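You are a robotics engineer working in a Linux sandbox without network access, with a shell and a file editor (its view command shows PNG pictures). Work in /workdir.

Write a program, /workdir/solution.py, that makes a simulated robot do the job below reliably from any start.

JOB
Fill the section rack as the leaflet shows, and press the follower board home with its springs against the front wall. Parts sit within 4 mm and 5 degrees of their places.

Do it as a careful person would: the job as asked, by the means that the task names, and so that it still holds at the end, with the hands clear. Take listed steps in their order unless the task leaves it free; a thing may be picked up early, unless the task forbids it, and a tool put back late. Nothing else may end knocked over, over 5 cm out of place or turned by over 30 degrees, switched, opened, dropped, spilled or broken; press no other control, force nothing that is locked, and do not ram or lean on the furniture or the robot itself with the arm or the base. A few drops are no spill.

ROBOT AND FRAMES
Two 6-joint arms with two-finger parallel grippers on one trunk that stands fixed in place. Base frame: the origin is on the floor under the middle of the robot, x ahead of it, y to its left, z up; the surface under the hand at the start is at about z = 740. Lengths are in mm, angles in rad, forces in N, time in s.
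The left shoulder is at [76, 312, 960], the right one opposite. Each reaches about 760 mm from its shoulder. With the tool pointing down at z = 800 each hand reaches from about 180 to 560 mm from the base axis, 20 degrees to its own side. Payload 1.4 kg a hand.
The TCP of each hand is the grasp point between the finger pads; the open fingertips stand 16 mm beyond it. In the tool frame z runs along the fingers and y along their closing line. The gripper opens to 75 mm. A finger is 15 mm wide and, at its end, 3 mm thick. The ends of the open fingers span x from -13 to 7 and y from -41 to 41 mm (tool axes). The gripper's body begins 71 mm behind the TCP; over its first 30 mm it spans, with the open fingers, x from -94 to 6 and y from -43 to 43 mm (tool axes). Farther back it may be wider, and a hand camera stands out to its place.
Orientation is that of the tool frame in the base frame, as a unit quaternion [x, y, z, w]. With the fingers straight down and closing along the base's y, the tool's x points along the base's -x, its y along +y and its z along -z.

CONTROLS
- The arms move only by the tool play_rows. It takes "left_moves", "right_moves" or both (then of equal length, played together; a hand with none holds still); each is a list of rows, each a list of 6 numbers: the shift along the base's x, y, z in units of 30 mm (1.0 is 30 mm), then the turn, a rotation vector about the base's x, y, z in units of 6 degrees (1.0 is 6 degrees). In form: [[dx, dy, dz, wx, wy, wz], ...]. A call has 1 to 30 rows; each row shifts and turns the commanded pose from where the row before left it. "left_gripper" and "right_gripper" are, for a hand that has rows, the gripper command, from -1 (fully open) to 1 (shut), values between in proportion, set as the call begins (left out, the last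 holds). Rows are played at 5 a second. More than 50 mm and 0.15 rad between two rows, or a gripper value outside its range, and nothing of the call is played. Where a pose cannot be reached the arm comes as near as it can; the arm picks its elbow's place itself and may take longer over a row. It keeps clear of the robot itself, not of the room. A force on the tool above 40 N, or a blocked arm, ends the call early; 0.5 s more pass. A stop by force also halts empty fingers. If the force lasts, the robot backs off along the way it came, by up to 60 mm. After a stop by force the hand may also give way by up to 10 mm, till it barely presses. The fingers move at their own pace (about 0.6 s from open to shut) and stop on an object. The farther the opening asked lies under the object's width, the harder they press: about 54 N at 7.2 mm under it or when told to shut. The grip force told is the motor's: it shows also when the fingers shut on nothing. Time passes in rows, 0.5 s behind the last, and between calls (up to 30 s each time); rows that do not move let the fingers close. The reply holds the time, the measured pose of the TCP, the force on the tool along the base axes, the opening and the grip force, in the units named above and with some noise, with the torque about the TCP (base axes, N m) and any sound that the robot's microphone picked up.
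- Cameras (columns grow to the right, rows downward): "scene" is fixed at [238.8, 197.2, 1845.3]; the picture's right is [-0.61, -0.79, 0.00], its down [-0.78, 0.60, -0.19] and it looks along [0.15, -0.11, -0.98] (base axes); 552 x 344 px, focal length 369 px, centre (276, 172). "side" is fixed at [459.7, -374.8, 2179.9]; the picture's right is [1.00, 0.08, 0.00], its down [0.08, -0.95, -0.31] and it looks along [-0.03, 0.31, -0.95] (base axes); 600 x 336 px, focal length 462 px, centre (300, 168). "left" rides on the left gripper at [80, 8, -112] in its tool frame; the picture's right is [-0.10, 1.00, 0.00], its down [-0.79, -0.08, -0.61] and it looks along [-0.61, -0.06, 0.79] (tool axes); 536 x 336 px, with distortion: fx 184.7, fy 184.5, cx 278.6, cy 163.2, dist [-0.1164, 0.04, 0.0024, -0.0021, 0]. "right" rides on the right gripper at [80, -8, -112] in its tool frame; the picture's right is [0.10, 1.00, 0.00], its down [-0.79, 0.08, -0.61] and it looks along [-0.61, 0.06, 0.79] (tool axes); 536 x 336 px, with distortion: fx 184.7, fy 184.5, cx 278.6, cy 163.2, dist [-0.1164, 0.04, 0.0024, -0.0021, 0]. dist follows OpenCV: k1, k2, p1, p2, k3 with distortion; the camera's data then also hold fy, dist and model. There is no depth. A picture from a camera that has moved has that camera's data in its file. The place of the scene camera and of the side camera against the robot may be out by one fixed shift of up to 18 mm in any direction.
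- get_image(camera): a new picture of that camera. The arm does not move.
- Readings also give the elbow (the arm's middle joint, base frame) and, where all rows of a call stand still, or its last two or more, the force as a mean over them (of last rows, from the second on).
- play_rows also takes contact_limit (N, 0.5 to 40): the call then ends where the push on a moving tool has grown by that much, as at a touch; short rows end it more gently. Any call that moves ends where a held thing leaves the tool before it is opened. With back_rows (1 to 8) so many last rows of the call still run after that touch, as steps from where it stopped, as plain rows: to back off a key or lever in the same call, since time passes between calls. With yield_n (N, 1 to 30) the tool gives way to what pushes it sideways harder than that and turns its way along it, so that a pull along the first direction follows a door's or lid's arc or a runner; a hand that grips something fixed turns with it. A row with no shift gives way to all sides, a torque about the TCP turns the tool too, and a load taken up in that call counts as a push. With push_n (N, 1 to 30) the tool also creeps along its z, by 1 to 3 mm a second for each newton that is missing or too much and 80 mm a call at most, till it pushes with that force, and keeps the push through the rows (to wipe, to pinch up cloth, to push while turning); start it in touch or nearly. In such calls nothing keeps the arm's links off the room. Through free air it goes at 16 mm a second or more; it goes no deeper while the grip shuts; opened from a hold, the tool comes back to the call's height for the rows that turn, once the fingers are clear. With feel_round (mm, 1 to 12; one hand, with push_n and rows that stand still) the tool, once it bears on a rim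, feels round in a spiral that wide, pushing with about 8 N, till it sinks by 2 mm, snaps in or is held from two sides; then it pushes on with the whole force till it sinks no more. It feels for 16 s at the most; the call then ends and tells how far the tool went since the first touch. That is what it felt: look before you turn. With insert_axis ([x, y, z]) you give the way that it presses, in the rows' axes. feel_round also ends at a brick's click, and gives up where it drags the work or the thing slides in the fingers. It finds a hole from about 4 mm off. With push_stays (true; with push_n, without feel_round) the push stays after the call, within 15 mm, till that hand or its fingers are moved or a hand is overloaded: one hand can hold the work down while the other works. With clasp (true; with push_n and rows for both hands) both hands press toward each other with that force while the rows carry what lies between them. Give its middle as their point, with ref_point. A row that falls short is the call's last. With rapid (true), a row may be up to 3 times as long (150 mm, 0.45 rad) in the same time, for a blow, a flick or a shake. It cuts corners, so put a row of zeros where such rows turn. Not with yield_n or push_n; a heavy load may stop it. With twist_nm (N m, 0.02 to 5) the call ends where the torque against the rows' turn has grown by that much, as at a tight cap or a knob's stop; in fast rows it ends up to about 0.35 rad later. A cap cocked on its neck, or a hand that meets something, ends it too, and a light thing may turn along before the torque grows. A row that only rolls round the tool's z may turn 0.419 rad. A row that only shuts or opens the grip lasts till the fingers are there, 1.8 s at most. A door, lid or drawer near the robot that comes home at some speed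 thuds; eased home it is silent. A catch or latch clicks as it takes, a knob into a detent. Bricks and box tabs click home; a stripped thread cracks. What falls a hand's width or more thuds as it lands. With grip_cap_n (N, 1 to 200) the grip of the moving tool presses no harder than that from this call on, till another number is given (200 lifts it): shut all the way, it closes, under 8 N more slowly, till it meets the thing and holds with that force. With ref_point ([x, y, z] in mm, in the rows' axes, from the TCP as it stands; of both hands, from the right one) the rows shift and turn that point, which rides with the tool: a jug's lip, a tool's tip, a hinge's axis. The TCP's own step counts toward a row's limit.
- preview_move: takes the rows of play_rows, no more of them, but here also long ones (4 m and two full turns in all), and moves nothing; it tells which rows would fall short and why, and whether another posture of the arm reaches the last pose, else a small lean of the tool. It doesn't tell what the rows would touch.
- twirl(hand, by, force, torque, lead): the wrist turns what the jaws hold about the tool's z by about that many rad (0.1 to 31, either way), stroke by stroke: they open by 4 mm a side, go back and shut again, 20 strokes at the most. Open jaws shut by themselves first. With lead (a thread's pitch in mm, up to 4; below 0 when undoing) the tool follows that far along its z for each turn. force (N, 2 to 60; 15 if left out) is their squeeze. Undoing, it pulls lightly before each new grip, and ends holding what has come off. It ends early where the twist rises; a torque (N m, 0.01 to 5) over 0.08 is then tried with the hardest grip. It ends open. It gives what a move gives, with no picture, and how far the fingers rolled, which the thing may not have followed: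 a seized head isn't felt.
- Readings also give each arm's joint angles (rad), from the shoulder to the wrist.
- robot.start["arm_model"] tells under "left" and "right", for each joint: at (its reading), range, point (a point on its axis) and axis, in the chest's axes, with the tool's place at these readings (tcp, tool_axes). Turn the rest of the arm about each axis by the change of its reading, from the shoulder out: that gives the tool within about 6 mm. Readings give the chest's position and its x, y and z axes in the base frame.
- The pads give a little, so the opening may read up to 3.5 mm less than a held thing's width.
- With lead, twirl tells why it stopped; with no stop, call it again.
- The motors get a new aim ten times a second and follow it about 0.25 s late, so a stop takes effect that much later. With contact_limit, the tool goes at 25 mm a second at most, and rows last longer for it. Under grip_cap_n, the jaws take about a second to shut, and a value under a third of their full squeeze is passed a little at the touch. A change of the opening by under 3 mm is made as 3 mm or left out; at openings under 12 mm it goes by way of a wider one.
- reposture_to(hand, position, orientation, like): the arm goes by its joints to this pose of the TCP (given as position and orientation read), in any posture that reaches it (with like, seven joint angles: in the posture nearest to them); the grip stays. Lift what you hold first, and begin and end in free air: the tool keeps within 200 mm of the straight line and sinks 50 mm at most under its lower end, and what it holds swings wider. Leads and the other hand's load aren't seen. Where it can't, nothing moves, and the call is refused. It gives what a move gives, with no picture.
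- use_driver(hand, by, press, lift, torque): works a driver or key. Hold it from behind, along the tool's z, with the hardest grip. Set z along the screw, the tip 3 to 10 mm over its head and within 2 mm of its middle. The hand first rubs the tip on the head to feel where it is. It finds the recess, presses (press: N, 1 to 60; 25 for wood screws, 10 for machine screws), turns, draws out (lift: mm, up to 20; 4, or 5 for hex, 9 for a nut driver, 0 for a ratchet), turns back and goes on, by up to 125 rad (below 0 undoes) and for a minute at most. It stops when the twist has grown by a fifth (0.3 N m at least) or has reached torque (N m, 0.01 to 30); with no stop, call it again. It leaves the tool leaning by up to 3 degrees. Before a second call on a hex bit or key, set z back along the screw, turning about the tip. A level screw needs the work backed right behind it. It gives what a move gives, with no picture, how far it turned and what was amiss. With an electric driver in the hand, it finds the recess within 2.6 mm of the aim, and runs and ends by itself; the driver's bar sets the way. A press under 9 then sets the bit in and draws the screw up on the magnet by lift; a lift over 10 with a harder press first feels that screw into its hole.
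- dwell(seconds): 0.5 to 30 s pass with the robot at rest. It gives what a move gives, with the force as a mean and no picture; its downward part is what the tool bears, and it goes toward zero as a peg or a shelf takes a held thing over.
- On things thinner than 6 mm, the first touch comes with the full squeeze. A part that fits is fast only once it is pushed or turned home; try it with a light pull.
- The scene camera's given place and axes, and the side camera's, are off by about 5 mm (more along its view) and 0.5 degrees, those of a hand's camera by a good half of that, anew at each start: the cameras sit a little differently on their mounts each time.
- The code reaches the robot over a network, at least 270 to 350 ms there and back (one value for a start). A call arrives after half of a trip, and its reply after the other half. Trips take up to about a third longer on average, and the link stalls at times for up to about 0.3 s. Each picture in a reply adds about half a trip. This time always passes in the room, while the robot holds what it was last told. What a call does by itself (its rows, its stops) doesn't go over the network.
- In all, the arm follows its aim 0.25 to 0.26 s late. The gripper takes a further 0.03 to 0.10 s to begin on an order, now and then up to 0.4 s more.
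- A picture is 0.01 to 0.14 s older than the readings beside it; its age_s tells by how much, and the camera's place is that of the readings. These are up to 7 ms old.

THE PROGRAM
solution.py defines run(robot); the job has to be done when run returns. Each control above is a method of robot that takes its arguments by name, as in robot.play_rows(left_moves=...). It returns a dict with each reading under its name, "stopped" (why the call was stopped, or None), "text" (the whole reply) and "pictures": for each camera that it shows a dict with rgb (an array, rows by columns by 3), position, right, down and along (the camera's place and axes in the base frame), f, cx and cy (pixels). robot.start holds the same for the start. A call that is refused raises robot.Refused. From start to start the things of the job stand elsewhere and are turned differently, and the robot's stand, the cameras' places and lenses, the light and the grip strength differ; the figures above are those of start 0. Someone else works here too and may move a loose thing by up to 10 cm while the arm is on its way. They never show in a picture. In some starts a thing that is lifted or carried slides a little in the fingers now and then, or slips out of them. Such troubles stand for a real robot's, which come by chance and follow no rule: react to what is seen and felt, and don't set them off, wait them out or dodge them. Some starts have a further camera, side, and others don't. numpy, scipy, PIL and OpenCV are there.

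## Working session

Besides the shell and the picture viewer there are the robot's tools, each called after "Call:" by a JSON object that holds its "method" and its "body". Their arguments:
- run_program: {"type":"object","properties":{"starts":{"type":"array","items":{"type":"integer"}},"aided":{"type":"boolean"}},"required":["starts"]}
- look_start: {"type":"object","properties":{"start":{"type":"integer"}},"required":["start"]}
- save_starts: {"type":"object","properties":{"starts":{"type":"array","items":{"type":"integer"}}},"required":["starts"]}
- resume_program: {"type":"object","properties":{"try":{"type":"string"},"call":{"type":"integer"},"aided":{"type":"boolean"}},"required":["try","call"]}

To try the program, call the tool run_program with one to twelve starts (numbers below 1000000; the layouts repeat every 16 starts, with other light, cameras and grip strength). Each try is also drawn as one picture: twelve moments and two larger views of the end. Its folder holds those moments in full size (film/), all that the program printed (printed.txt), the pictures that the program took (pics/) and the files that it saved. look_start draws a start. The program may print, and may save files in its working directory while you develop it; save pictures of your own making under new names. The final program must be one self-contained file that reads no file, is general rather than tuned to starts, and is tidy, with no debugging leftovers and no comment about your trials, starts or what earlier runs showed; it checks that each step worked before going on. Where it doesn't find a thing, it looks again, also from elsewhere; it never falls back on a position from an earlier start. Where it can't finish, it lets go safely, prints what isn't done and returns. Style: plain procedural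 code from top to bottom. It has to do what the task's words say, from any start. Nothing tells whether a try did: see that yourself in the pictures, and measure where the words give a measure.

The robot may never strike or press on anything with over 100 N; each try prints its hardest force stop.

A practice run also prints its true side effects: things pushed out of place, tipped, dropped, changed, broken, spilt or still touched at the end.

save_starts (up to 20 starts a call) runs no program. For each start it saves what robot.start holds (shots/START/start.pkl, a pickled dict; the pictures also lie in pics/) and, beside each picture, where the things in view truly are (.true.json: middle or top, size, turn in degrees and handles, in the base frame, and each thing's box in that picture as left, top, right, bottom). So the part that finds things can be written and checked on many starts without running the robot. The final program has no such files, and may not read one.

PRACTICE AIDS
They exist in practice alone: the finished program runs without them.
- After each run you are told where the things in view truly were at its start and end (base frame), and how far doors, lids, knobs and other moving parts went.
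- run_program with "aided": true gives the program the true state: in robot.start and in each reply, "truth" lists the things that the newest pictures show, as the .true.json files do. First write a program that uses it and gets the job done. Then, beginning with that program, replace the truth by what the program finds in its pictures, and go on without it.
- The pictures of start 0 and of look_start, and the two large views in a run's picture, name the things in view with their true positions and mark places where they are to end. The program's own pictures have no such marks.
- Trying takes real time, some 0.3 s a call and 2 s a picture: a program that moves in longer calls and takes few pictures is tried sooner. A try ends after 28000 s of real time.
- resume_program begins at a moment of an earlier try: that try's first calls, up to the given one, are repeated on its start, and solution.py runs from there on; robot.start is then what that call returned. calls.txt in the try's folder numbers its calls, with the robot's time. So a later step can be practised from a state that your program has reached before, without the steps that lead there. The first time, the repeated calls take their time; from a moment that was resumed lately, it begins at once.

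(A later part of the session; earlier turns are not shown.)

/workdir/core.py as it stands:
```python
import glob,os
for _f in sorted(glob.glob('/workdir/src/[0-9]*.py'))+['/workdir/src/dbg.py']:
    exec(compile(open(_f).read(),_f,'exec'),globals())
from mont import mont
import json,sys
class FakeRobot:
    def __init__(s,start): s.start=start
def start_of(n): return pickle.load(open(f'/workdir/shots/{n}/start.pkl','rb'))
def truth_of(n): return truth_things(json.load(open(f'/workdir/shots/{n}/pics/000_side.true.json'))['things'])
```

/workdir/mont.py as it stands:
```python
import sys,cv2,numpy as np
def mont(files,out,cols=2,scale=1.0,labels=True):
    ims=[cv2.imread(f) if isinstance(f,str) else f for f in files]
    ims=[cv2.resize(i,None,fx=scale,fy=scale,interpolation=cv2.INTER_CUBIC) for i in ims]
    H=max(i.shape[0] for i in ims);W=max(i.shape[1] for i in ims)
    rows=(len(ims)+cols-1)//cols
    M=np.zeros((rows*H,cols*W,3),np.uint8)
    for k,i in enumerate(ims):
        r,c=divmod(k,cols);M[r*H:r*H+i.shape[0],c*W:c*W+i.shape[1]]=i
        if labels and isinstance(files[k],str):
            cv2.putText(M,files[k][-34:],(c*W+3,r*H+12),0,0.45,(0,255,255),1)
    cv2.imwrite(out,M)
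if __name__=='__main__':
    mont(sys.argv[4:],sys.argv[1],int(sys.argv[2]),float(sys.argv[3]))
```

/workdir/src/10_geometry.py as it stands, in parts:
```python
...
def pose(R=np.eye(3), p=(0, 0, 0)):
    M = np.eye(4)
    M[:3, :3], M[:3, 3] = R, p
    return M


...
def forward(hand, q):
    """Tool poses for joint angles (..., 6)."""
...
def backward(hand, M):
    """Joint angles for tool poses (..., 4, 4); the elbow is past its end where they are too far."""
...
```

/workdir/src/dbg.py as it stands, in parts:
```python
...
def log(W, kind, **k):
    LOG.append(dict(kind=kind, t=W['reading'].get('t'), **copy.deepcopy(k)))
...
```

```bash
cd /workdir && cut -c1-200 runs/007_start13/printed.txt | sed 's/ sag.*trim/ trim/' | head -75
```

```text
True [ 1.7 -1.1  0. ] [-0.2  0.4  0.1]
look 1  l dq [ 0.   0.4  0.3  1.5  1.2 -0.6] trim [-0. -0.  0.] [-0.  0.  0.] 79 51 52 45 49 74 69 - 79 - 85 - -
True [ 0.7 -1.3  1.3] [ 0.1  0.2 -0.2]
look 2  l dq [ 0.7  0.5  0.3  1.5  1.5 -0.1] trim [ 0.4 -0.1  0. ] [-0.3  0.   0.1] 82 84 86 67 67 - 72 83 86 86 - 73 59
True [-0.7 -1.7  2.9] [ 0.8  0.1 -0.1]
look 3  l dq [ 0.7  0.6  0.6  1.4  1.6 -0. ] trim [-0.3 -0.9  0.2] [ 0.   0.1 -0. ] 84 - - 78 71 - 85 - 88 - 68 - -
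True [-0.1 -0.9 -0.3] [ 0.1 -0.3  0.1]
look 4  l dq [0.7 0.8 0.2 1.5 1.8 0.2] trim [-1.9  0.6 -0.6] [ 0.1 -0.2  0.1] 78 70 59 54 59 - 61 - 75 - 86 - -
True [ 0.3 -0.8  0.7] [0.  0.2 0.1]
look 5  l dq [ 0.9  0.5 -0.1  2.   1.8  0.3] trim [-1.1 -0.5 -0.3] [0.  0.1 0.1] 78 68 63 66 62 - 70 - 77 - 69 - -
--- tilt 0
look 6  l dq [1.  0.7 0.5 1.3 1.8 0.5] trim [-0.6 -1.   0.2] [-0.2  0.1  0. ] 78 - - 75 80 - 87 - 70 - 74 - -
  err [ 0.1 -2.2  1.6] [ 0.5 -0.  -0.2]
  err [ 0.1 -0.1  0.5] [0.1 0.1 0.1]
  err [-0.   0.6  1.1] [-0.1  0.1 -0.1]
  err [0.  0.1 0.4] [-0.  -0.  -0.1]
look 7  l dq [1.1 0.7 0.8 1.  1.8 0.5] trim [ 0.  -0.4  0. ] [-0.1  0.1 -0. ] 72 - - 75 77 - 89 - 67 - 70 - -
  err [ 0.2 -1.   1.1] [0.3 0.  0. ]
  err [ 0.7 -0.6  0.7] [ 0.3  0.1 -0.1]
look 8  l dq [1.1 0.6 0.7 1.  1.8 0.5] trim [-0.   0.1  0.1] [-0.1  0.2 -0. ] 57 - - 74 74 - 86 - 75 - 79 - -
  before comb section c [436.0, 223.0, 794.0] yaw -97.0 tilt 0 z [740.0, 848.0]
  grip 36.9 59.8 [ 0.  -0.2  0.9] [0.1 0.1 0. ]
  gripped comb section c [436.0, 223.0, 794.0] yaw -97.0 tilt 0 z [740.0, 848.0]
look 9  l dq [1.1 0.7 0.8 0.9 1.8 0.5] trim [ 0.1 -0.5  0.3] [-0.2 -0.  -0. ] 79 - - 74 78 - 91 - 65 - 73 - -
  in hand [-0.4 -0.8  0.1] [-0.1  0.  -0.2] 36.9
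  lifted comb section c [435.0, 221.0, 824.0] yaw -97.0 tilt 1 z [769.0, 878.0] [433.9 221.6 769.7] [-96.8  -0.5   0. ]
look 10  l dq [1.1 0.7 0.8 0.9 1.8 0.6] trim [-0.2 -0.3  0.1] [-0.1  0.   0. ] 81 - - 74 79 - 91 - 67 - 68 - -
  in hand [-0.4 -0.9  0. ] [-0.1  0.1 -0.2] 36.9
  later comb section c [436.0, 221.0, 825.0] yaw -97.0 tilt 1 z [770.0, 879.0] [434.6 221.2 770.5] [-96.8  -0.5  -0. ]
look 11  l dq [1.1 0.6 0.8 0.9 1.8 0.6] trim [-0.  -0.8  0. ] [-0.  0. -0.] 82 - - 75 80 - 86 - 73 - 71 - -
  down comb section c [437.0, 219.0, 794.0] yaw -97.0 tilt 0 z [740.0, 848.0] [437.3 219.5 740. ] [-96.8  -0.    0. ]
--- tilt 15
look 12  l dq [1.1 0.6 0.7 1.1 1.8 0.6] trim [ 0.3 -0.1  0.9] [0.1 0.2 0.1] 85 - - 77 71 - 82 - 75 - 72 - -
  err [-0.3 -1.4  0.4] [0.2 0.3 0.1]
  err [-0.8 -0.6  0.4] [ 0.2 -0.   0.2]
  err [-0.8 -0.1  0.4] [-0.  -0.  -0.1]
  err [ 0.3  0.9 -1.7] [-0.2 -0.  -0.1]
look 13  l dq [1.2 0.6 0.6 1.2 1.8 0.6] trim [ 0.2 -0.2  1. ] [0.  0.2 0.1] 82 - - 74 71 - 79 - 78 - 80 - -
  err [ 0.   1.8 -0.7] [-0.2  0.  -0.3]
  err [-1.4  2.4 -0.8] [-0.2 -0.3  0.4]
look 14  l dq [1.2 0.5 0.4 1.5 1.9 0.6] trim [-0.2  0.1  0.7] [-0.1  0.2  0.1] 59 - - 74 70 - 86 - 76 - 85 - -
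  before comb section c [437.0, 219.0, 794.0] yaw -97.0 tilt 0 z [740.0, 848.0]
  grip 35.9 59.8 [-1.2  2.7 -0.7] [-0.3 -0.4  0.3]
  gripped comb section c [439.0, 219.0, 795.0] yaw -97.0 tilt 2 z [740.0, 849.0]
look 15  l dq [1.2 0.5 0.4 1.5 1.9 0.6] trim [-0.4 -0.4  0.5] [-0.   0.1  0.2] 71 - - 73 79 - 87 - 74 - 80 - -
  in hand [-0.8 -0.6  0.1] [-1.7 -0.3  0.4] 35.9
  lifted comb section c [439.0, 220.0, 825.0] yaw -96.0 tilt 2 z [770.0, 880.0] [436.3 220.9 770.4] [-96.1  -0.1  -1.7]
look 16  l dq [1.2 0.6 0.4 1.6 1.9 0.6] trim [-0.2 -0.   0.5] [0.  0.1 0.2] 71 - - 70 75 - 86 - 75 - 82 - -
  in hand [-0.8 -0.8  0.1] [-1.8 -0.3  0.3] 35.9
  later comb section c [437.0, 221.0, 824.0] yaw -96.0 tilt 2 z [769.0, 879.0] [435.  221.5 769.8] [-96.   -0.1  -2. ]
look 17  l dq [1.2 0.5 0.3 1.6 1.9 0.6] trim [-0.2 -0.3  0.6] [0.  0.2 0.1] 83 - - 79 73 - 80 - 75 - 71 - -
  down comb section c [434.0, 222.0, 794.0] yaw -96.0 tilt 0 z [740.0, 848.0] [433.9 222.6 740. ] [-96.6  -0.    0. ]
--- tilt 25
look 18  l dq [1.2 0.5 0.3 1.7 1.9 0.6] trim [-0.2  0.   0.7] [-0.   0.2  0.2] 80 - - 83 60 - 77 - 89 - 76 - -
  err [ 1.1 -0.2  1. ] [-0.2  0.1 -0.3]
  err [ 0.2 -0.1 -0.2] [-0.1 -0.2 -0.2]
  err [-0.4 -0.7 -0.1] [ 0.  -0.2 -0. ]
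  err [-0.8  1.3 -0.9] [-0.  -0.2 -0.1]
look 19  l dq [1.2 0.5 0.2 1.8 1.9 0.6] trim [0.  0.1 0.5] [-0.   0.2  0.2] 79 - - 83 67 - 69 - 73 - 82 - -
  err [ 0.3 -3.6  1.1] [0.5 0.2 0.1]
  err [-0.3 -0.8  0.4] [-0.   0.1  0.3]
look 20  l dq [1.2 0.5 0.  2.  1.9 0.6] trim [-0.4  0.6  0.6] [-0.   0.2  0.3] 77 - - 57 62 - 75 - 80 - 75 - -
  before comb section c [434.0, 222.0, 794.0] yaw -96.0 tilt 0 z [740.0, 848.0]
  grip 2.1 59.8 [-0.4  6.9 -1.4] [-1.3  0.5  0.5]
  gripped comb section c [402.0, 220.0, 806.0] yaw -98.0 tilt 64 z [760.0, 853.0]
look 21  l dq [1.2 0.5 0.  2.  1.9 0.6] trim [-0.3  0.2  0.2] [0.1 0.1 0.2] 60 - - 78 70 - 40 - 2 - 41 - -
  in hand [0. 0. 0.] [0. 0. 0.] 2.1
  lifted comb section c [400.0, 220.0, 835.0] yaw -98.0 tilt 64 z [788.0, 882.0] [430.9 222.7 769.5] [-96.4  -0.5  -0.1]
look 22  l dq [ 1.2  0.5 -0.   2.   1.9  0.6] trim [-0.2  0.2  0.1] [0.1 0.  0.1] 58 - - 78 66 - 40 - 2 - 38 - -
  in hand [0. 0. 0.] [0. 0. 0.] 2.1
  later comb section c [401.0, 219.0, 836.0] yaw -98.0 tilt 64 z [789.0, 883.0] [431.9 222.  770. ] [-96.6  -0.6  -0.1]
look 23  l dq [ 1.2  0.5 -0.   2.   1.9  0.6] trim [ 0.1 -0.3  0.2] [0.1 0.2 0.2] 65 - - 72 65 - 8 - 5 - 41 - -
  down comb section c [409.0, 216.0, 764.0] yaw -74.0 tilt 90 z [740.0, 788.0] [431.5 223.3 740. ] [-96.6   0.    0. ]
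--- tilt 35
look 24  l dq [ 1.2  0.5 -0.1  2.1  1.9  0.6] trim [-0.3  0.3  0.6] [-0.1  0.2  0.2] 70 - - 79 62 - 7 - 5 - 33 - -
```

```bash
cd /workdir && python3 - <<'E'
from core import *
L=pickle.load(open('runs/007_start13/log.pkl','rb'))
D=np.degrees
for e in L:
    if e['kind']=='follow':
        print('%5.1f n%2d'%(e['t'],e['n']),'move',' '.join('%6.2f'%x for x in D(e['goal']-e['start'])),'| lead',' '.join('%5.2f'%x for x in D(e['peak']-e['end'])),'| miss',' '.join('%5.2f'%x for x in D(e['goal']-e['end'])))
E
```

```text
  3.9 n13 move -35.26 -18.13  28.68 -25.34   0.41 -34.60 | lead -0.80 -1.07  0.99 -1.13  0.41 -1.00 | miss -0.35 -0.02 -0.07 -0.33 -0.29 -0.20
 10.6 n12 move  30.82  15.18 -14.79  -3.04  -1.59   1.61 | lead  0.29  1.00 -1.18 -0.76 -0.69  0.48 | miss -0.16 -0.17 -0.12  0.04  0.01 -0.32
 15.4 n13 move  -6.71   2.06   0.12  12.80  -0.61 -66.54 | lead -0.59  0.61  1.01  0.54 -0.54 -1.00 | miss -0.14 -0.55 -0.01 -0.26  0.16 -0.20
 26.1 n21 move -14.84  -0.23  -0.46  -0.67   0.33 134.87 | lead -0.59 -1.17 -0.91 -0.72  0.51  0.77 | miss -0.14 -0.00  0.12  0.08 -0.19 -0.03
 31.1 n13 move  -5.39   9.63  -7.87  -1.28  -0.38 -65.43 | lead -0.56  1.08 -0.99 -0.87 -0.65 -0.85 | miss -0.11 -0.16  0.03 -0.07  0.05 -0.05
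 40.2 n14 move  17.92   2.15   1.39  -4.18  -0.11 -78.54 | lead  0.53  1.10  0.48 -0.49 -0.42 -0.64 | miss  0.08 -0.14 -0.53  0.31  0.28  0.16
 42.6 n 1 move   0.06   1.22   0.85  -2.16   0.22   0.09 | lead  0.46  1.19  0.72 -0.88  0.83  0.60 | miss  0.01 -0.06 -0.29 -0.08  0.13 -0.20
 44.2 n 1 move   0.01  -0.06  -0.29  -0.08   0.13  -0.20 | lead -0.03 -1.38 -0.95 -0.96  0.70 -0.73 | miss -0.03 -0.13  0.06 -0.09 -0.10  0.07
 45.9 n 1 move  -0.03  -0.13   0.06  -0.09  -0.10   0.07 | lead -0.01 -1.47  0.67 -0.62 -0.79  0.56 | miss -0.02 -0.11 -0.11  0.31 -0.09 -0.08
 47.6 n 1 move  -0.02  -0.11  -0.11   0.31  -0.09  -0.08 | lead  0.02 -1.46 -1.04  0.92 -0.75 -0.79 | miss  0.01 -0.01 -0.08  0.12  0.01 -0.05
 50.2 n 2 move   0.09   2.15   3.91  -6.08  -0.03  -0.05 | lead  0.49  1.03  0.66 -0.84  0.03 -0.73 | miss  0.02 -0.17 -0.01 -0.15  0.05  0.05
 51.8 n 1 move   0.02  -0.17  -0.01  -0.15   0.05   0.05 | lead  0.07 -1.63 -0.10 -0.98  0.67  0.50 | miss  0.06 -0.17  0.07 -0.17 -0.05 -0.08
 57.9 n 3 move  -0.05  -2.43  -3.78   6.04  -0.11  -0.01 | lead -0.51 -1.64 -1.16  1.00 -0.55 -0.14 | miss -0.06 -0.05 -0.14  0.10  0.21 -0.02
 83.9 n 3 move   0.38   2.45   3.73  -6.09   0.52   0.39 | lead  0.56  1.31  0.48 -0.63  0.96  0.75 | miss  0.08  0.25 -0.18  0.31  0.28  0.24
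 88.2 n 4 move  -0.02  -3.20  -5.93   9.14  -0.00  -0.02 | lead  0.01 -1.45 -1.49  1.30  0.12 -0.10 | miss -0.01  0.19 -0.34  0.32 -0.04 -0.09
 95.3 n11 move   2.24 -13.00  21.19 -22.15   3.85   1.74 | lead  0.36  1.17  0.36 -0.62  0.72  0.76 | miss -0.18  0.01 -0.19  0.08 -0.19  0.06
 97.6 n 1 move  -0.29   1.66   1.10  -3.08  -0.29   0.17 | lead -0.74  1.05  0.53 -0.90 -0.93  0.51 | miss -0.24 -0.12 -0.02 -0.20 -0.34 -0.19
 99.3 n 1 move  -0.24  -0.12  -0.02  -0.20  -0.34  -0.19 | lead -0.82 -1.54 -0.34 -1.05 -0.83 -0.70 | miss -0.12 -0.15  0.10 -0.20  0.03  0.04
100.9 n 1 move  -0.12  -0.15   0.10  -0.20   0.03   0.04 | lead -0.91 -1.59  0.53 -0.91  0.03  0.36 | miss -0.12 -0.07 -0.00  0.10  0.00 -0.19
102.7 n 1 move  -0.12  -0.07  -0.00   0.10   0.00  -0.19 | lead -0.82 -1.35 -0.30  1.05  0.04 -0.72 | miss  0.07  0.22  0.14 -0.18  0.01 -0.01
105.5 n 3 move  -0.27   4.69   1.52  -6.03  -0.08  -0.27 | lead -0.78  1.01  0.86 -1.03 -0.87 -0.99 | miss  0.05 -0.08  0.36 -0.10 -0.03 -0.28
107.1 n 1 move   0.05  -0.08   0.36  -0.10  -0.03  -0.28 | lead  0.49 -1.47  1.21 -1.13 -0.67 -0.62 | miss -0.05 -0.06  0.41 -0.11  0.20  0.32
113.1 n 2 move   0.05  -3.07  -3.17   6.61   0.35   0.37 | lead  0.49 -1.52 -1.02  1.13  0.96  0.59 | miss -0.01 -0.06  0.40  0.04  0.05  0.19
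139.1 n 2 move   0.47   1.09   6.75  -9.72   0.69   0.30 | lead  0.36  1.03  1.08 -1.39  0.23  0.42 | miss -0.14  0.02 -0.04 -0.28 -0.72 -0.13
143.4 n 4 move   0.68  -6.87  -2.21   9.15   0.19   0.65 | lead  0.38 -1.53 -1.01  1.01  0.38  0.30 | miss -0.00 -0.06  0.09 -0.11 -0.11 -0.15
150.5 n11 move   0.49  -5.89  11.25 -13.48   1.45  -0.32 | lead  0.41  0.98  0.50 -0.86  0.43 -0.48 | miss  0.02  0.03 -0.62  0.47  0.03  0.20
152.9 n 1 move  -0.34   2.75  -0.19  -2.74  -0.24  -0.08 | lead -0.64  0.90 -1.29 -0.79 -0.78 -0.80 | miss  0.15 -0.06 -0.28  0.54 -0.07 -0.12
154.6 n 1 move   0.15  -0.06  -0.28   0.54  -0.07  -0.12 | lead  0.49 -1.29 -1.43  1.23 -0.58 -0.83 | miss  0.10  0.19 -0.20  0.20  0.19 -0.06
156.3 n 1 move   0.10   0.19  -0.20   0.20   0.19  -0.06 | lead  0.48  1.08 -1.60  1.27  0.63 -0.82 | miss  0.02  0.17 -0.20  0.07  0.23 -0.00
157.9 n 1 move   0.02   0.17  -0.20   0.07   0.23  -0.00 | lead -0.08  1.09 -1.21  0.91  0.80 -0.32 | miss  0.01  0.05  0.35 -0.34  0.21 -0.08
160.7 n 3 move  -0.56   6.11   0.43  -6.53  -0.02  -0.69 | lead -0.77  0.97  0.79 -1.05 -0.02 -0.91 | miss -0.11 -0.14 -0.29 -0.15 -0.09 -0.09
162.4 n 1 move  -0.11  -0.14  -0.29  -0.15  -0.09  -0.09 | lead -0.88 -1.36 -1.48 -0.78 -0.74 -0.72 | miss -0.13 -0.00 -0.24  0.23 -0.13  0.17
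167.6 n 2 move  -0.23  -3.88  -2.93   7.98  -0.87   0.42 | lead -0.97 -1.03 -1.59  1.93 -1.37  0.48 | miss -0.12  0.32 -0.12  0.95 -0.65  0.14
193.2 n 2 move   0.51   4.01   3.29  -7.21   0.78   0.20 | lead  0.38  0.93  0.36 -0.27  0.51  0.55 | miss -0.09 -0.06 -0.49  0.56 -0.25  0.10
197.5 n 3 move   1.16  -9.01  -0.25   9.41   0.50   1.06 | lead  0.34 -1.06 -1.36  2.00  0.09  0.65 | miss -0.06 -0.00  0.22  0.57 -0.46  0.13
205.1 n14 move   0.93  -5.23  12.28 -14.77   1.27   0.40 | lead  0.29  0.76  0.73  0.06  0.02  0.68 | miss -0.07 -0.10  0.25  0.44 -0.17  0.05
207.7 n 2 move  -0.67   3.51   0.02  -2.92  -0.52  -0.36 | lead -0.98  0.65  0.32 -0.53 -1.30 -0.46 | miss -0.03 -0.22 -0.14 -0.15 -0.12  0.30
209.4 n 1 move  -0.03  -0.22  -0.14  -0.15  -0.12   0.30 | lead -0.43 -1.17 -1.14 -0.13 -1.24  0.87 | miss -0.12 -0.15  0.23  0.37  0.03  0.24
211.1 n 1 move  -0.12  -0.15   0.23   0.37   0.03   0.24 | lead -0.96 -1.27  0.56  2.26 -0.58  0.71 | miss  0.01 -0.13  0.21  0.36 -0.05 -0.11
212.8 n 1 move   0.01  -0.13   0.21   0.36  -0.05  -0.11 | lead -0.30 -1.37  0.68  2.15 -1.21 -0.54 | miss  0.00 -0.12  0.16 -0.03  0.04 -0.02
215.3 n 2 move  -0.96   7.61  -1.26  -6.42  -0.43  -0.85 | lead -1.00  0.75 -1.17 -0.22 -1.30 -0.75 | miss -0.04  0.03 -0.03 -0.02 -0.09 -0.21
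217.0 n 1 move  -0.04   0.03  -0.03  -0.02  -0.09  -0.21 | lead -1.01 -0.24 -0.34  0.97 -1.28 -0.66 | miss -0.01  0.07 -0.06  0.00  0.00  0.05
222.9 n 2 move   0.15  -4.87  -2.79   7.53   0.14  -0.10 | lead  0.45 -0.86 -1.15  2.33  0.36 -0.33 | miss  0.10  0.51  0.06  0.17  0.17  0.34
249.0 n 3 move  -0.26   5.89   2.10  -7.25  -0.41  -0.04 | lead -0.92  0.81  0.59 -0.24 -1.26 -0.47 | miss  0.09  0.06 -0.03 -0.02  0.02 -0.07
253.5 n 4 move   1.47 -11.28   1.61   9.85   0.82   1.23 | lead  0.21 -1.16  0.94  2.02 -0.16  0.51 | miss -0.22 -0.24  0.29 -0.28 -0.48 -0.22
```

```bash
cd /workdir && python3 - <<'E'
from core import *
L=pickle.load(open('runs/004_start5/log.pkl','rb'))+pickle.load(open('runs/006_start4/log.pkl','rb'))
X=[];Y=[]
for e in L:
    if e['kind']!='move':continue
    h=e['h'];r=e['r']
    M=pose(Rotation.from_quat(r[h+'_orientation']).as_matrix(),r[h+'_position'])
    q=backward(h,M);qc=backward(h,e['cmd'])
    Js=[]
    for d in np.eye(6)*1e-5:
        N=forward(h,q+d);Js.append(np.r_[(N[:3,3]-M[:3,3])/1000,Rotation.from_matrix(N[:3,:3]@M[:3,:3].T).as_rotvec()]/1e-5)
    tau=np.array(Js)@np.r_[r[h+'_wrist_force'],r[h+'_wrist_torque']]
    print(h[0],np.degrees(qc-q),tau,r[h+'_wrist_force'])
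    X.append(qc-q);Y.append(tau)
X=np.array(X);Y=np.array(Y)
for j in range(6): print(j,np.polyfit(X[:,j],Y[:,j],1))
E
```

```text
r [-0.42  0.89  0.76 -0.78 -0.59 -0.64] [ 0.17 -0.11 -0.01  0.16 -0.08  0.04] [-0.1, 0.8, 0.7]
l [-0.09  1.05 -1.1  -0.71  0.54 -1.02] [ 0.06  0.31  1.35  1.14 -0.05 -0.  ] [-3.6, 2.9, -0.7]
l [-0.35  1.37  0.62 -0.67 -0.14  0.92] [ 0.3  -0.67 -0.43  0.06 -0.2  -0.01] [-0.4, -0.6, 2.0]
l [-0.28  1.55 -1.56  1.12 -0.17 -0.62] [-0.19  0.64  1.31  0.97  0.14 -0.08] [-3.3, 2.8, -1.0]
l [ 0.05  1.73 -1.69  1.14 -0.19 -0.75] [ 0.28  0.84  1.65  1.32 -0.07 -0.05] [-5.4, 2.0, -1.2]
l [-0.15 -1.77  0.59 -0.58 -0.42 -0.85] [ 0.06 -0.34 -1.32 -1.21 -0.09  0.12] [4.7, -2.2, -0.1]
l [ 0.38 -1.48  0.75 -0.63 -0.3   0.78] [-0.22 -0.28 -1.02 -0.72  0.05  0.09] [3.0, -0.9, 0.2]
l [-0.66 -1.37  0.77 -0.59 -0.49  0.95] [ 0.57 -0.23 -0.91 -0.65 -0.33  0.06] [2.0, -2.7, 0.1]
l [ 0.5   1.34 -0.94  0.64  0.07 -0.96] [-0.22  0.5   1.3   1.02 -0.01  0.15] [-2.9, 3.3, -0.6]
l [ 0.17  2.   -2.05  1.2   0.01  0.82] [-0.04  0.92  1.48  1.06 -0.05  0.12] [-3.2, 3.6, -1.6]
l [-0.58 -1.76  0.9  -0.86 -0.14 -1.09] [ 0.24 -0.48 -1.21 -0.88 -0.03 -0.13] [2.3, -2.9, 0.6]
l [-0.6  -1.21  0.91 -0.83 -0.65  0.65] [-0.14  0.07 -0.34 -0.41  0.17 -0.05] [1.6, 0.5, -0.9]
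l [-0.42  0.89 -1.26 -0.04 -0.52 -0.43] [ 0.13  0.25  0.93  0.64 -0.07  0.04] [-2.7, -0.2, -0.1]
l [0. 0. 0. 0. 0. 0.] [-0.04 -0.16 -0.42 -0.16  0.02 -0.03] [0.8, 0.2, 0.8]
l [-0.38  2.09 -2.47  3.42 -0.23 -1.63] [ 0.08  0.25  1.04  0.75 -0.04  0.06] [-3.1, -1.3, -0.2]
l [-2.28  1.03 -0.75  1.48 -1.97 -1.11] [ 0.25  0.32  1.1   0.8  -0.08 -0.14] [-2.7, -2.0, -0.3]
l [ 0.17 -0.41 -0.44  2.02 -0.19 -1.92] [-0.13 -0.26 -1.01 -0.65  0.1  -0.03] [2.5, 1.5, 0.4]
r [ 0.42  0.62 -0.89 -0.87 -0.25  0.88] [ 0.18  0.18  0.94  0.79 -0.08  0.01] [-3.0, 0.6, 0.2]
r [ 0.69 -0.93  0.82 -1.04 -0.2   0.8 ] [ 0.04 -0.29 -0.87 -0.49  0.01 -0.03] [2.3, 0.1, 0.8]
r [ 0.11  1.03 -1.    0.66 -0.24  0.23] [ 0.4   0.47  1.01  0.59 -0.19  0.  ] [-2.8, 1.0, -1.0]
r [-0.6  -1.06  0.85 -0.79 -0.41  0.69] [-0.09 -0.08 -0.67 -0.48  0.05  0.08] [2.2, -0.4, -0.1]
r [-0.46  0.71 -0.94 -0.66 -0.44 -0.63] [ 0.15  0.19  0.69  0.49 -0.03 -0.02] [-1.7, 1.0, -0.1]
r [ 0.24 -1.13  0.94  0.63  1.31  0.75] [ 0.05 -0.28 -0.88 -0.58 -0.    0.06] [2.3, 0.2, 0.4]
l [-0.32  1.99 -2.28  3.59 -0.51  0.15] [-0.15  0.33  0.79  0.53  0.07 -0.07] [-2.1, 1.1, -0.8]
l [-0.32  2.04 -2.47  3.62 -0.48  0.04] [ 0.01  0.37  1.06  0.75  0.01 -0.11] [-3.2, 1.1, -0.9]
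l [-0.28  2.12 -2.4   3.58 -0.51 -0.04] [ 0.23  0.79  1.76  1.17 -0.06 -0.08] [-5.0, 0.9, -1.9]
l [-0.35  2.21 -2.6   3.69 -0.51 -0.11] [-0.03  0.52  1.2   0.8   0.02 -0.06] [-3.4, 1.1, -1.3]
l [-0.32  2.29 -2.64  3.65 -0.5  -0.07] [ 0.03  0.55  1.19  0.8  -0.05 -0.05] [-3.3, 0.9, -1.3]
l [-0.37  2.1  -2.41  3.61 -0.5  -0.13] [ 0.47  0.46  1.28  0.95 -0.19 -0.04] [-4.2, 0.0, -1.0]
l [-0.42  2.2  -2.63  3.59 -0.59 -0.29] [ 0.02  0.5   1.26  0.89 -0.02 -0.02] [-3.8, 1.0, -1.2]
l [-0.49  2.15 -2.61  3.62 -0.59 -0.36] [ 0.32  0.57  1.29  0.89 -0.11 -0.04] [-3.9, 0.3, -1.3]
l [-0.46  2.15 -2.59  3.74 -0.5  -0.33] [-0.05  0.8   1.4   0.83  0.03 -0.07] [-3.5, 1.2, -2.0]
l [-0.42  1.87 -2.07  3.61 -0.53 -0.29] [-0.09  0.06  0.41  0.33  0.03 -0.04] [-1.5, 0.7, -0.2]
l [-0.39  1.48 -1.45  3.39 -0.53 -0.26] [ 0.04  0.32  0.61  0.35  0.02 -0.06] [-1.7, 0.5, -0.9]
l [-0.36  1.08 -0.77  3.1  -0.53 -0.22] [ 0.48 -0.03 -0.04 -0.02 -0.26  0.03] [-0.2, -1.2, 0.1]
l [-0.41  0.83 -0.32  3.02 -0.57 -0.16] [-0.07 -0.52 -0.99 -0.64  0.   -0.05] [2.7, -0.4, 1.2]
l [-0.39  0.41 -0.2   2.7  -0.65 -0.15] [-0.2  -0.2  -0.89 -0.76  0.05 -0.01] [3.2, -0.3, 0.3]
l [-0.29  0.01 -0.3   2.5  -0.58 -0.05] [-0.04 -0.21 -0.67 -0.53  0.02 -0.02] [2.2, -0.4, 0.4]
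l [-0.3  -0.29 -0.25  2.4  -0.61 -0.06] [ 0.17 -0.05 -0.64 -0.61 -0.11 -0.01] [2.3, -1.0, -0.1]
l [-0.31 -0.69 -0.08  2.01 -0.68  0.04] [ 0.16 -0.3  -1.08 -0.83 -0.11 -0.01] [3.5, -1.3, 0.6]
l [-0.32 -0.74 -0.4   2.06 -0.59 -0.2 ] [-0.07 -0.29 -0.92 -0.69 -0.03  0.04] [3.0, -0.7, 0.6]
l [-0.46 -0.8  -0.32  2.03 -0.59 -0.34] [ 0.07 -0.57 -1.25 -0.82 -0.04  0.01] [3.5, -1.1, 1.3]
l [-0.63 -0.79 -0.35  2.05 -0.59 -0.51] [ 0.18 -0.49 -1.21 -0.8  -0.12  0.06] [3.5, -1.5, 1.2]
l [-0.79 -0.83 -0.29  2.04 -0.59 -0.67] [ 0.13 -0.34 -1.17 -0.88 -0.11  0.09] [3.7, -1.5, 0.7]
l [-0.85 -0.86 -0.34  2.11 -0.59 -0.96] [-0.   -0.43 -1.18 -0.85 -0.03 -0.  ] [3.6, -0.9, 0.9]
l [-0.8  -0.92 -0.5   2.2  -0.67 -1.14] [ 0.3  -0.62 -1.6  -1.1  -0.2   0.12] [4.6, -2.2, 1.4]
l [-0.9  -0.91 -0.4   2.09 -0.67 -1.35] [ 0.06 -0.52 -1.32 -0.9  -0.07  0.08] [3.9, -1.3, 1.2]
l [-0.8  -0.97 -0.36  2.11 -0.67 -1.37] [ 0.23 -0.13 -0.88 -0.76 -0.13  0.11] [3.0, -1.6, 0.1]
l [-0.58 -0.86 -0.52  2.16 -0.67 -1.27] [-0.21 -0.06 -0.61 -0.54  0.1   0.03] [2.4, -0.1, 0.0]
l [-0.46 -0.77 -0.64  2.18 -0.67 -1.03] [ 0.1  -0.2  -0.94 -0.8  -0.07  0.07] [3.1, -1.2, 0.2]
l [-0.37 -0.64 -0.85  2.27 -0.67 -0.83] [-0.21 -0.29 -0.95 -0.71  0.04  0.02] [3.2, -0.3, 0.6]
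l [-0.22 -0.56 -0.97  2.31 -0.67 -0.67] [ 0.02 -0.17 -0.79 -0.63 -0.03  0.04] [2.7, -0.8, 0.3]
l [-0.06 -0.44 -1.11  2.35 -0.56 -0.4 ] [-0.05 -0.36 -0.58 -0.29 -0.   -0.01] [1.5, -0.2, 1.0]
l [ 0.06 -0.34 -1.23  2.35 -0.67 -0.27] [ 0.29  0.06 -0.19 -0.24 -0.16  0.03] [0.7, -1.0, -0.3]
l [ 0.12 -0.36 -1.25  2.35 -0.78 -0.22] [ 0.08 -0.01 -0.15 -0.16 -0.04 -0.02] [0.5, -0.3, -0.1]
l [ 0.18 -0.2  -1.47  2.44 -0.67 -0.05] [-0.05  0.32  0.05 -0.16  0.01 -0.02] [0.7, 0.0, -0.9]
l [ 0.15 -0.21 -1.74  2.73 -0.67 -0.08] [-0.27  0.27 -0.   -0.18  0.11 -0.05] [0.9, 0.6, -0.8]
l [ 0.13 -0.19 -2.07  3.03 -0.67  0.02] [-0.21  0.36  0.19 -0.08  0.1  -0.06] [0.3, 0.6, -1.1]
l [ 0.12 -0.19 -2.33  3.29 -0.67  0.01] [-0.31  0.07  0.02 -0.05  0.1  -0.07] [0.3, 0.9, -0.3]
l [ 0.12 -0.23 -2.29  3.55 -0.62  0.01] [ 0.12  0.39  0.47  0.17 -0.08  0.02] [-1.0, -0.1, -1.1]
l [ 0.12 -0.2  -2.45  3.67 -0.62  0.01] [-0.18  0.45  0.72  0.37  0.07 -0.05] [-1.6, 1.0, -1.2]
l [ 0.1  -0.23 -2.6   3.75 -0.59 -0.01] [-0.18  0.61  0.54  0.07  0.1  -0.08] [-0.5, 0.8, -1.8]
l [ 0.1  -0.15 -2.77  3.83 -0.59 -0.01] [-0.19  0.45  0.58  0.22  0.05 -0.05] [-1.1, 0.9, -1.3]
l [ 0.09 -0.29 -2.3   3.6  -0.62 -0.02] [-0.09  0.3   0.41  0.14  0.04 -0.06] [-0.9, 0.6, -1.0]
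l [ 0.07 -0.3  -1.89  3.21 -0.62 -0.04] [-0.24  0.44  0.46  0.12  0.11 -0.05] [-0.6, 0.9, -1.3]
l [ 0.01 -0.29 -1.49  2.89 -0.76 -0.1 ] [-0.06  0.34  0.12 -0.15  0.01 -0.01] [0.4, 0.1, -1.1]
l [ 0.06 -0.17 -1.34  2.79 -0.57 -0.05] [-0.12 -0.06 -0.49 -0.45  0.01 -0.02] [1.9, -0.1, 0.0]
l [-0.03 -0.13 -1.07  2.55 -0.71 -0.03] [ 0.03  0.11 -0.28 -0.35 -0.05  0.02] [1.4, -0.5, -0.4]
l [-0.04 -0.13 -0.72  2.21 -0.71 -0.04] [-0.04  0.07 -0.33 -0.38  0.   -0.04] [1.6, -0.2, -0.3]
l [-0.05 -0.12 -0.43  2.01 -0.74 -0.04] [ 0.03 -0.09 -0.6  -0.5  -0.04  0.02] [2.2, -0.7, 0.2]
l [-0.04 -0.06 -0.14  1.92 -0.68 -0.03] [ 0.08 -0.54 -0.92 -0.52 -0.1   0.01] [2.3, -0.8, 1.4]
l [-0.07 -0.03 -0.2   1.95 -0.69 -0.06] [-0.27 -0.21 -1.02 -0.84  0.11 -0.03] [3.8, -0.2, 0.4]
r [-0.16 -1.38  0.91 -1.02 -0.88 -0.64] [-0.2  -0.26 -1.13 -0.82  0.08 -0.05] [2.9, 1.7, 1.1]
l [ 0.5  -0.91  0.93 -1.24 -0.84 -0.87] [-0.3  -0.53 -1.17 -0.59  0.07 -0.02] [2.0, -0.5, 2.0]
r [ 0.24  0.99 -0.87  0.69  0.76  0.58] [-0.24 -0.01  0.65  0.66  0.11 -0.14] [-1.5, -2.5, -0.2]
r [ 0.25  1.04 -0.92  0.77  0.68  0.6 ] [ 0.07  0.28  0.53  0.31 -0.02 -0.06] [-1.1, -0.9, -1.0]
r [ 0.24  0.98 -0.82  0.73  0.68  0.59] [-0.02  0.26  0.39  0.21  0.05 -0.07] [-0.5, -0.7, -0.8]
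r [ 0.22  1.25 -0.79  0.36 -0.8  -0.91] [-0.05  0.28  1.07  1.02 -0.06  0.15] [-3.0, -3.4, -0.9]
l [-0.25  1.18 -1.37  1.13  0.73 -0.71] [-0.11  0.56  1.01  0.42 -0.1   0.11] [-1.2, -1.7, -2.1]
l [-0.29  0.85 -1.01  0.69  0.56  1.01] [ 0.02  0.28  0.51  0.21  0.02 -0.06] [-0.6, -1.0, -1.1]
l [-0.29  0.49 -0.48  0.3   0.48  0.92] [-0.1   0.17  0.78  0.56  0.09 -0.05] [-1.5, -2.1, -0.6]
l [-0.28  1.01 -1.17  0.8   0.25 -0.74] [ 0.15  0.28  1.24  0.87 -0.14  0.09] [-3.4, -2.1, -1.3]
l [ 0.44 -1.17  0.91 -1.01  0.2   0.67] [ 0.09 -0.02 -0.6  -0.53 -0.04 -0.08] [2.1, 0.6, -0.2]
l [-0.46  1.15 -1.28  0.81  0.14 -1.03] [ 0.18  0.16  0.68  0.49 -0.14  0.11] [-1.7, -1.6, -0.7]
l [ 0.47 -1.3   1.11 -1.07  0.15  0.59] [-0.03 -0.08 -0.55 -0.36  0.1  -0.09] [1.6, 1.0, 0.5]
0 [-9.25 -0.01]
1 [12.95  0.02]
2 [-34.88  -0.54]
3 [ 3.45 -0.12]
4 [ 0.56 -0.02]
5 [-1.71 -0.01]
```

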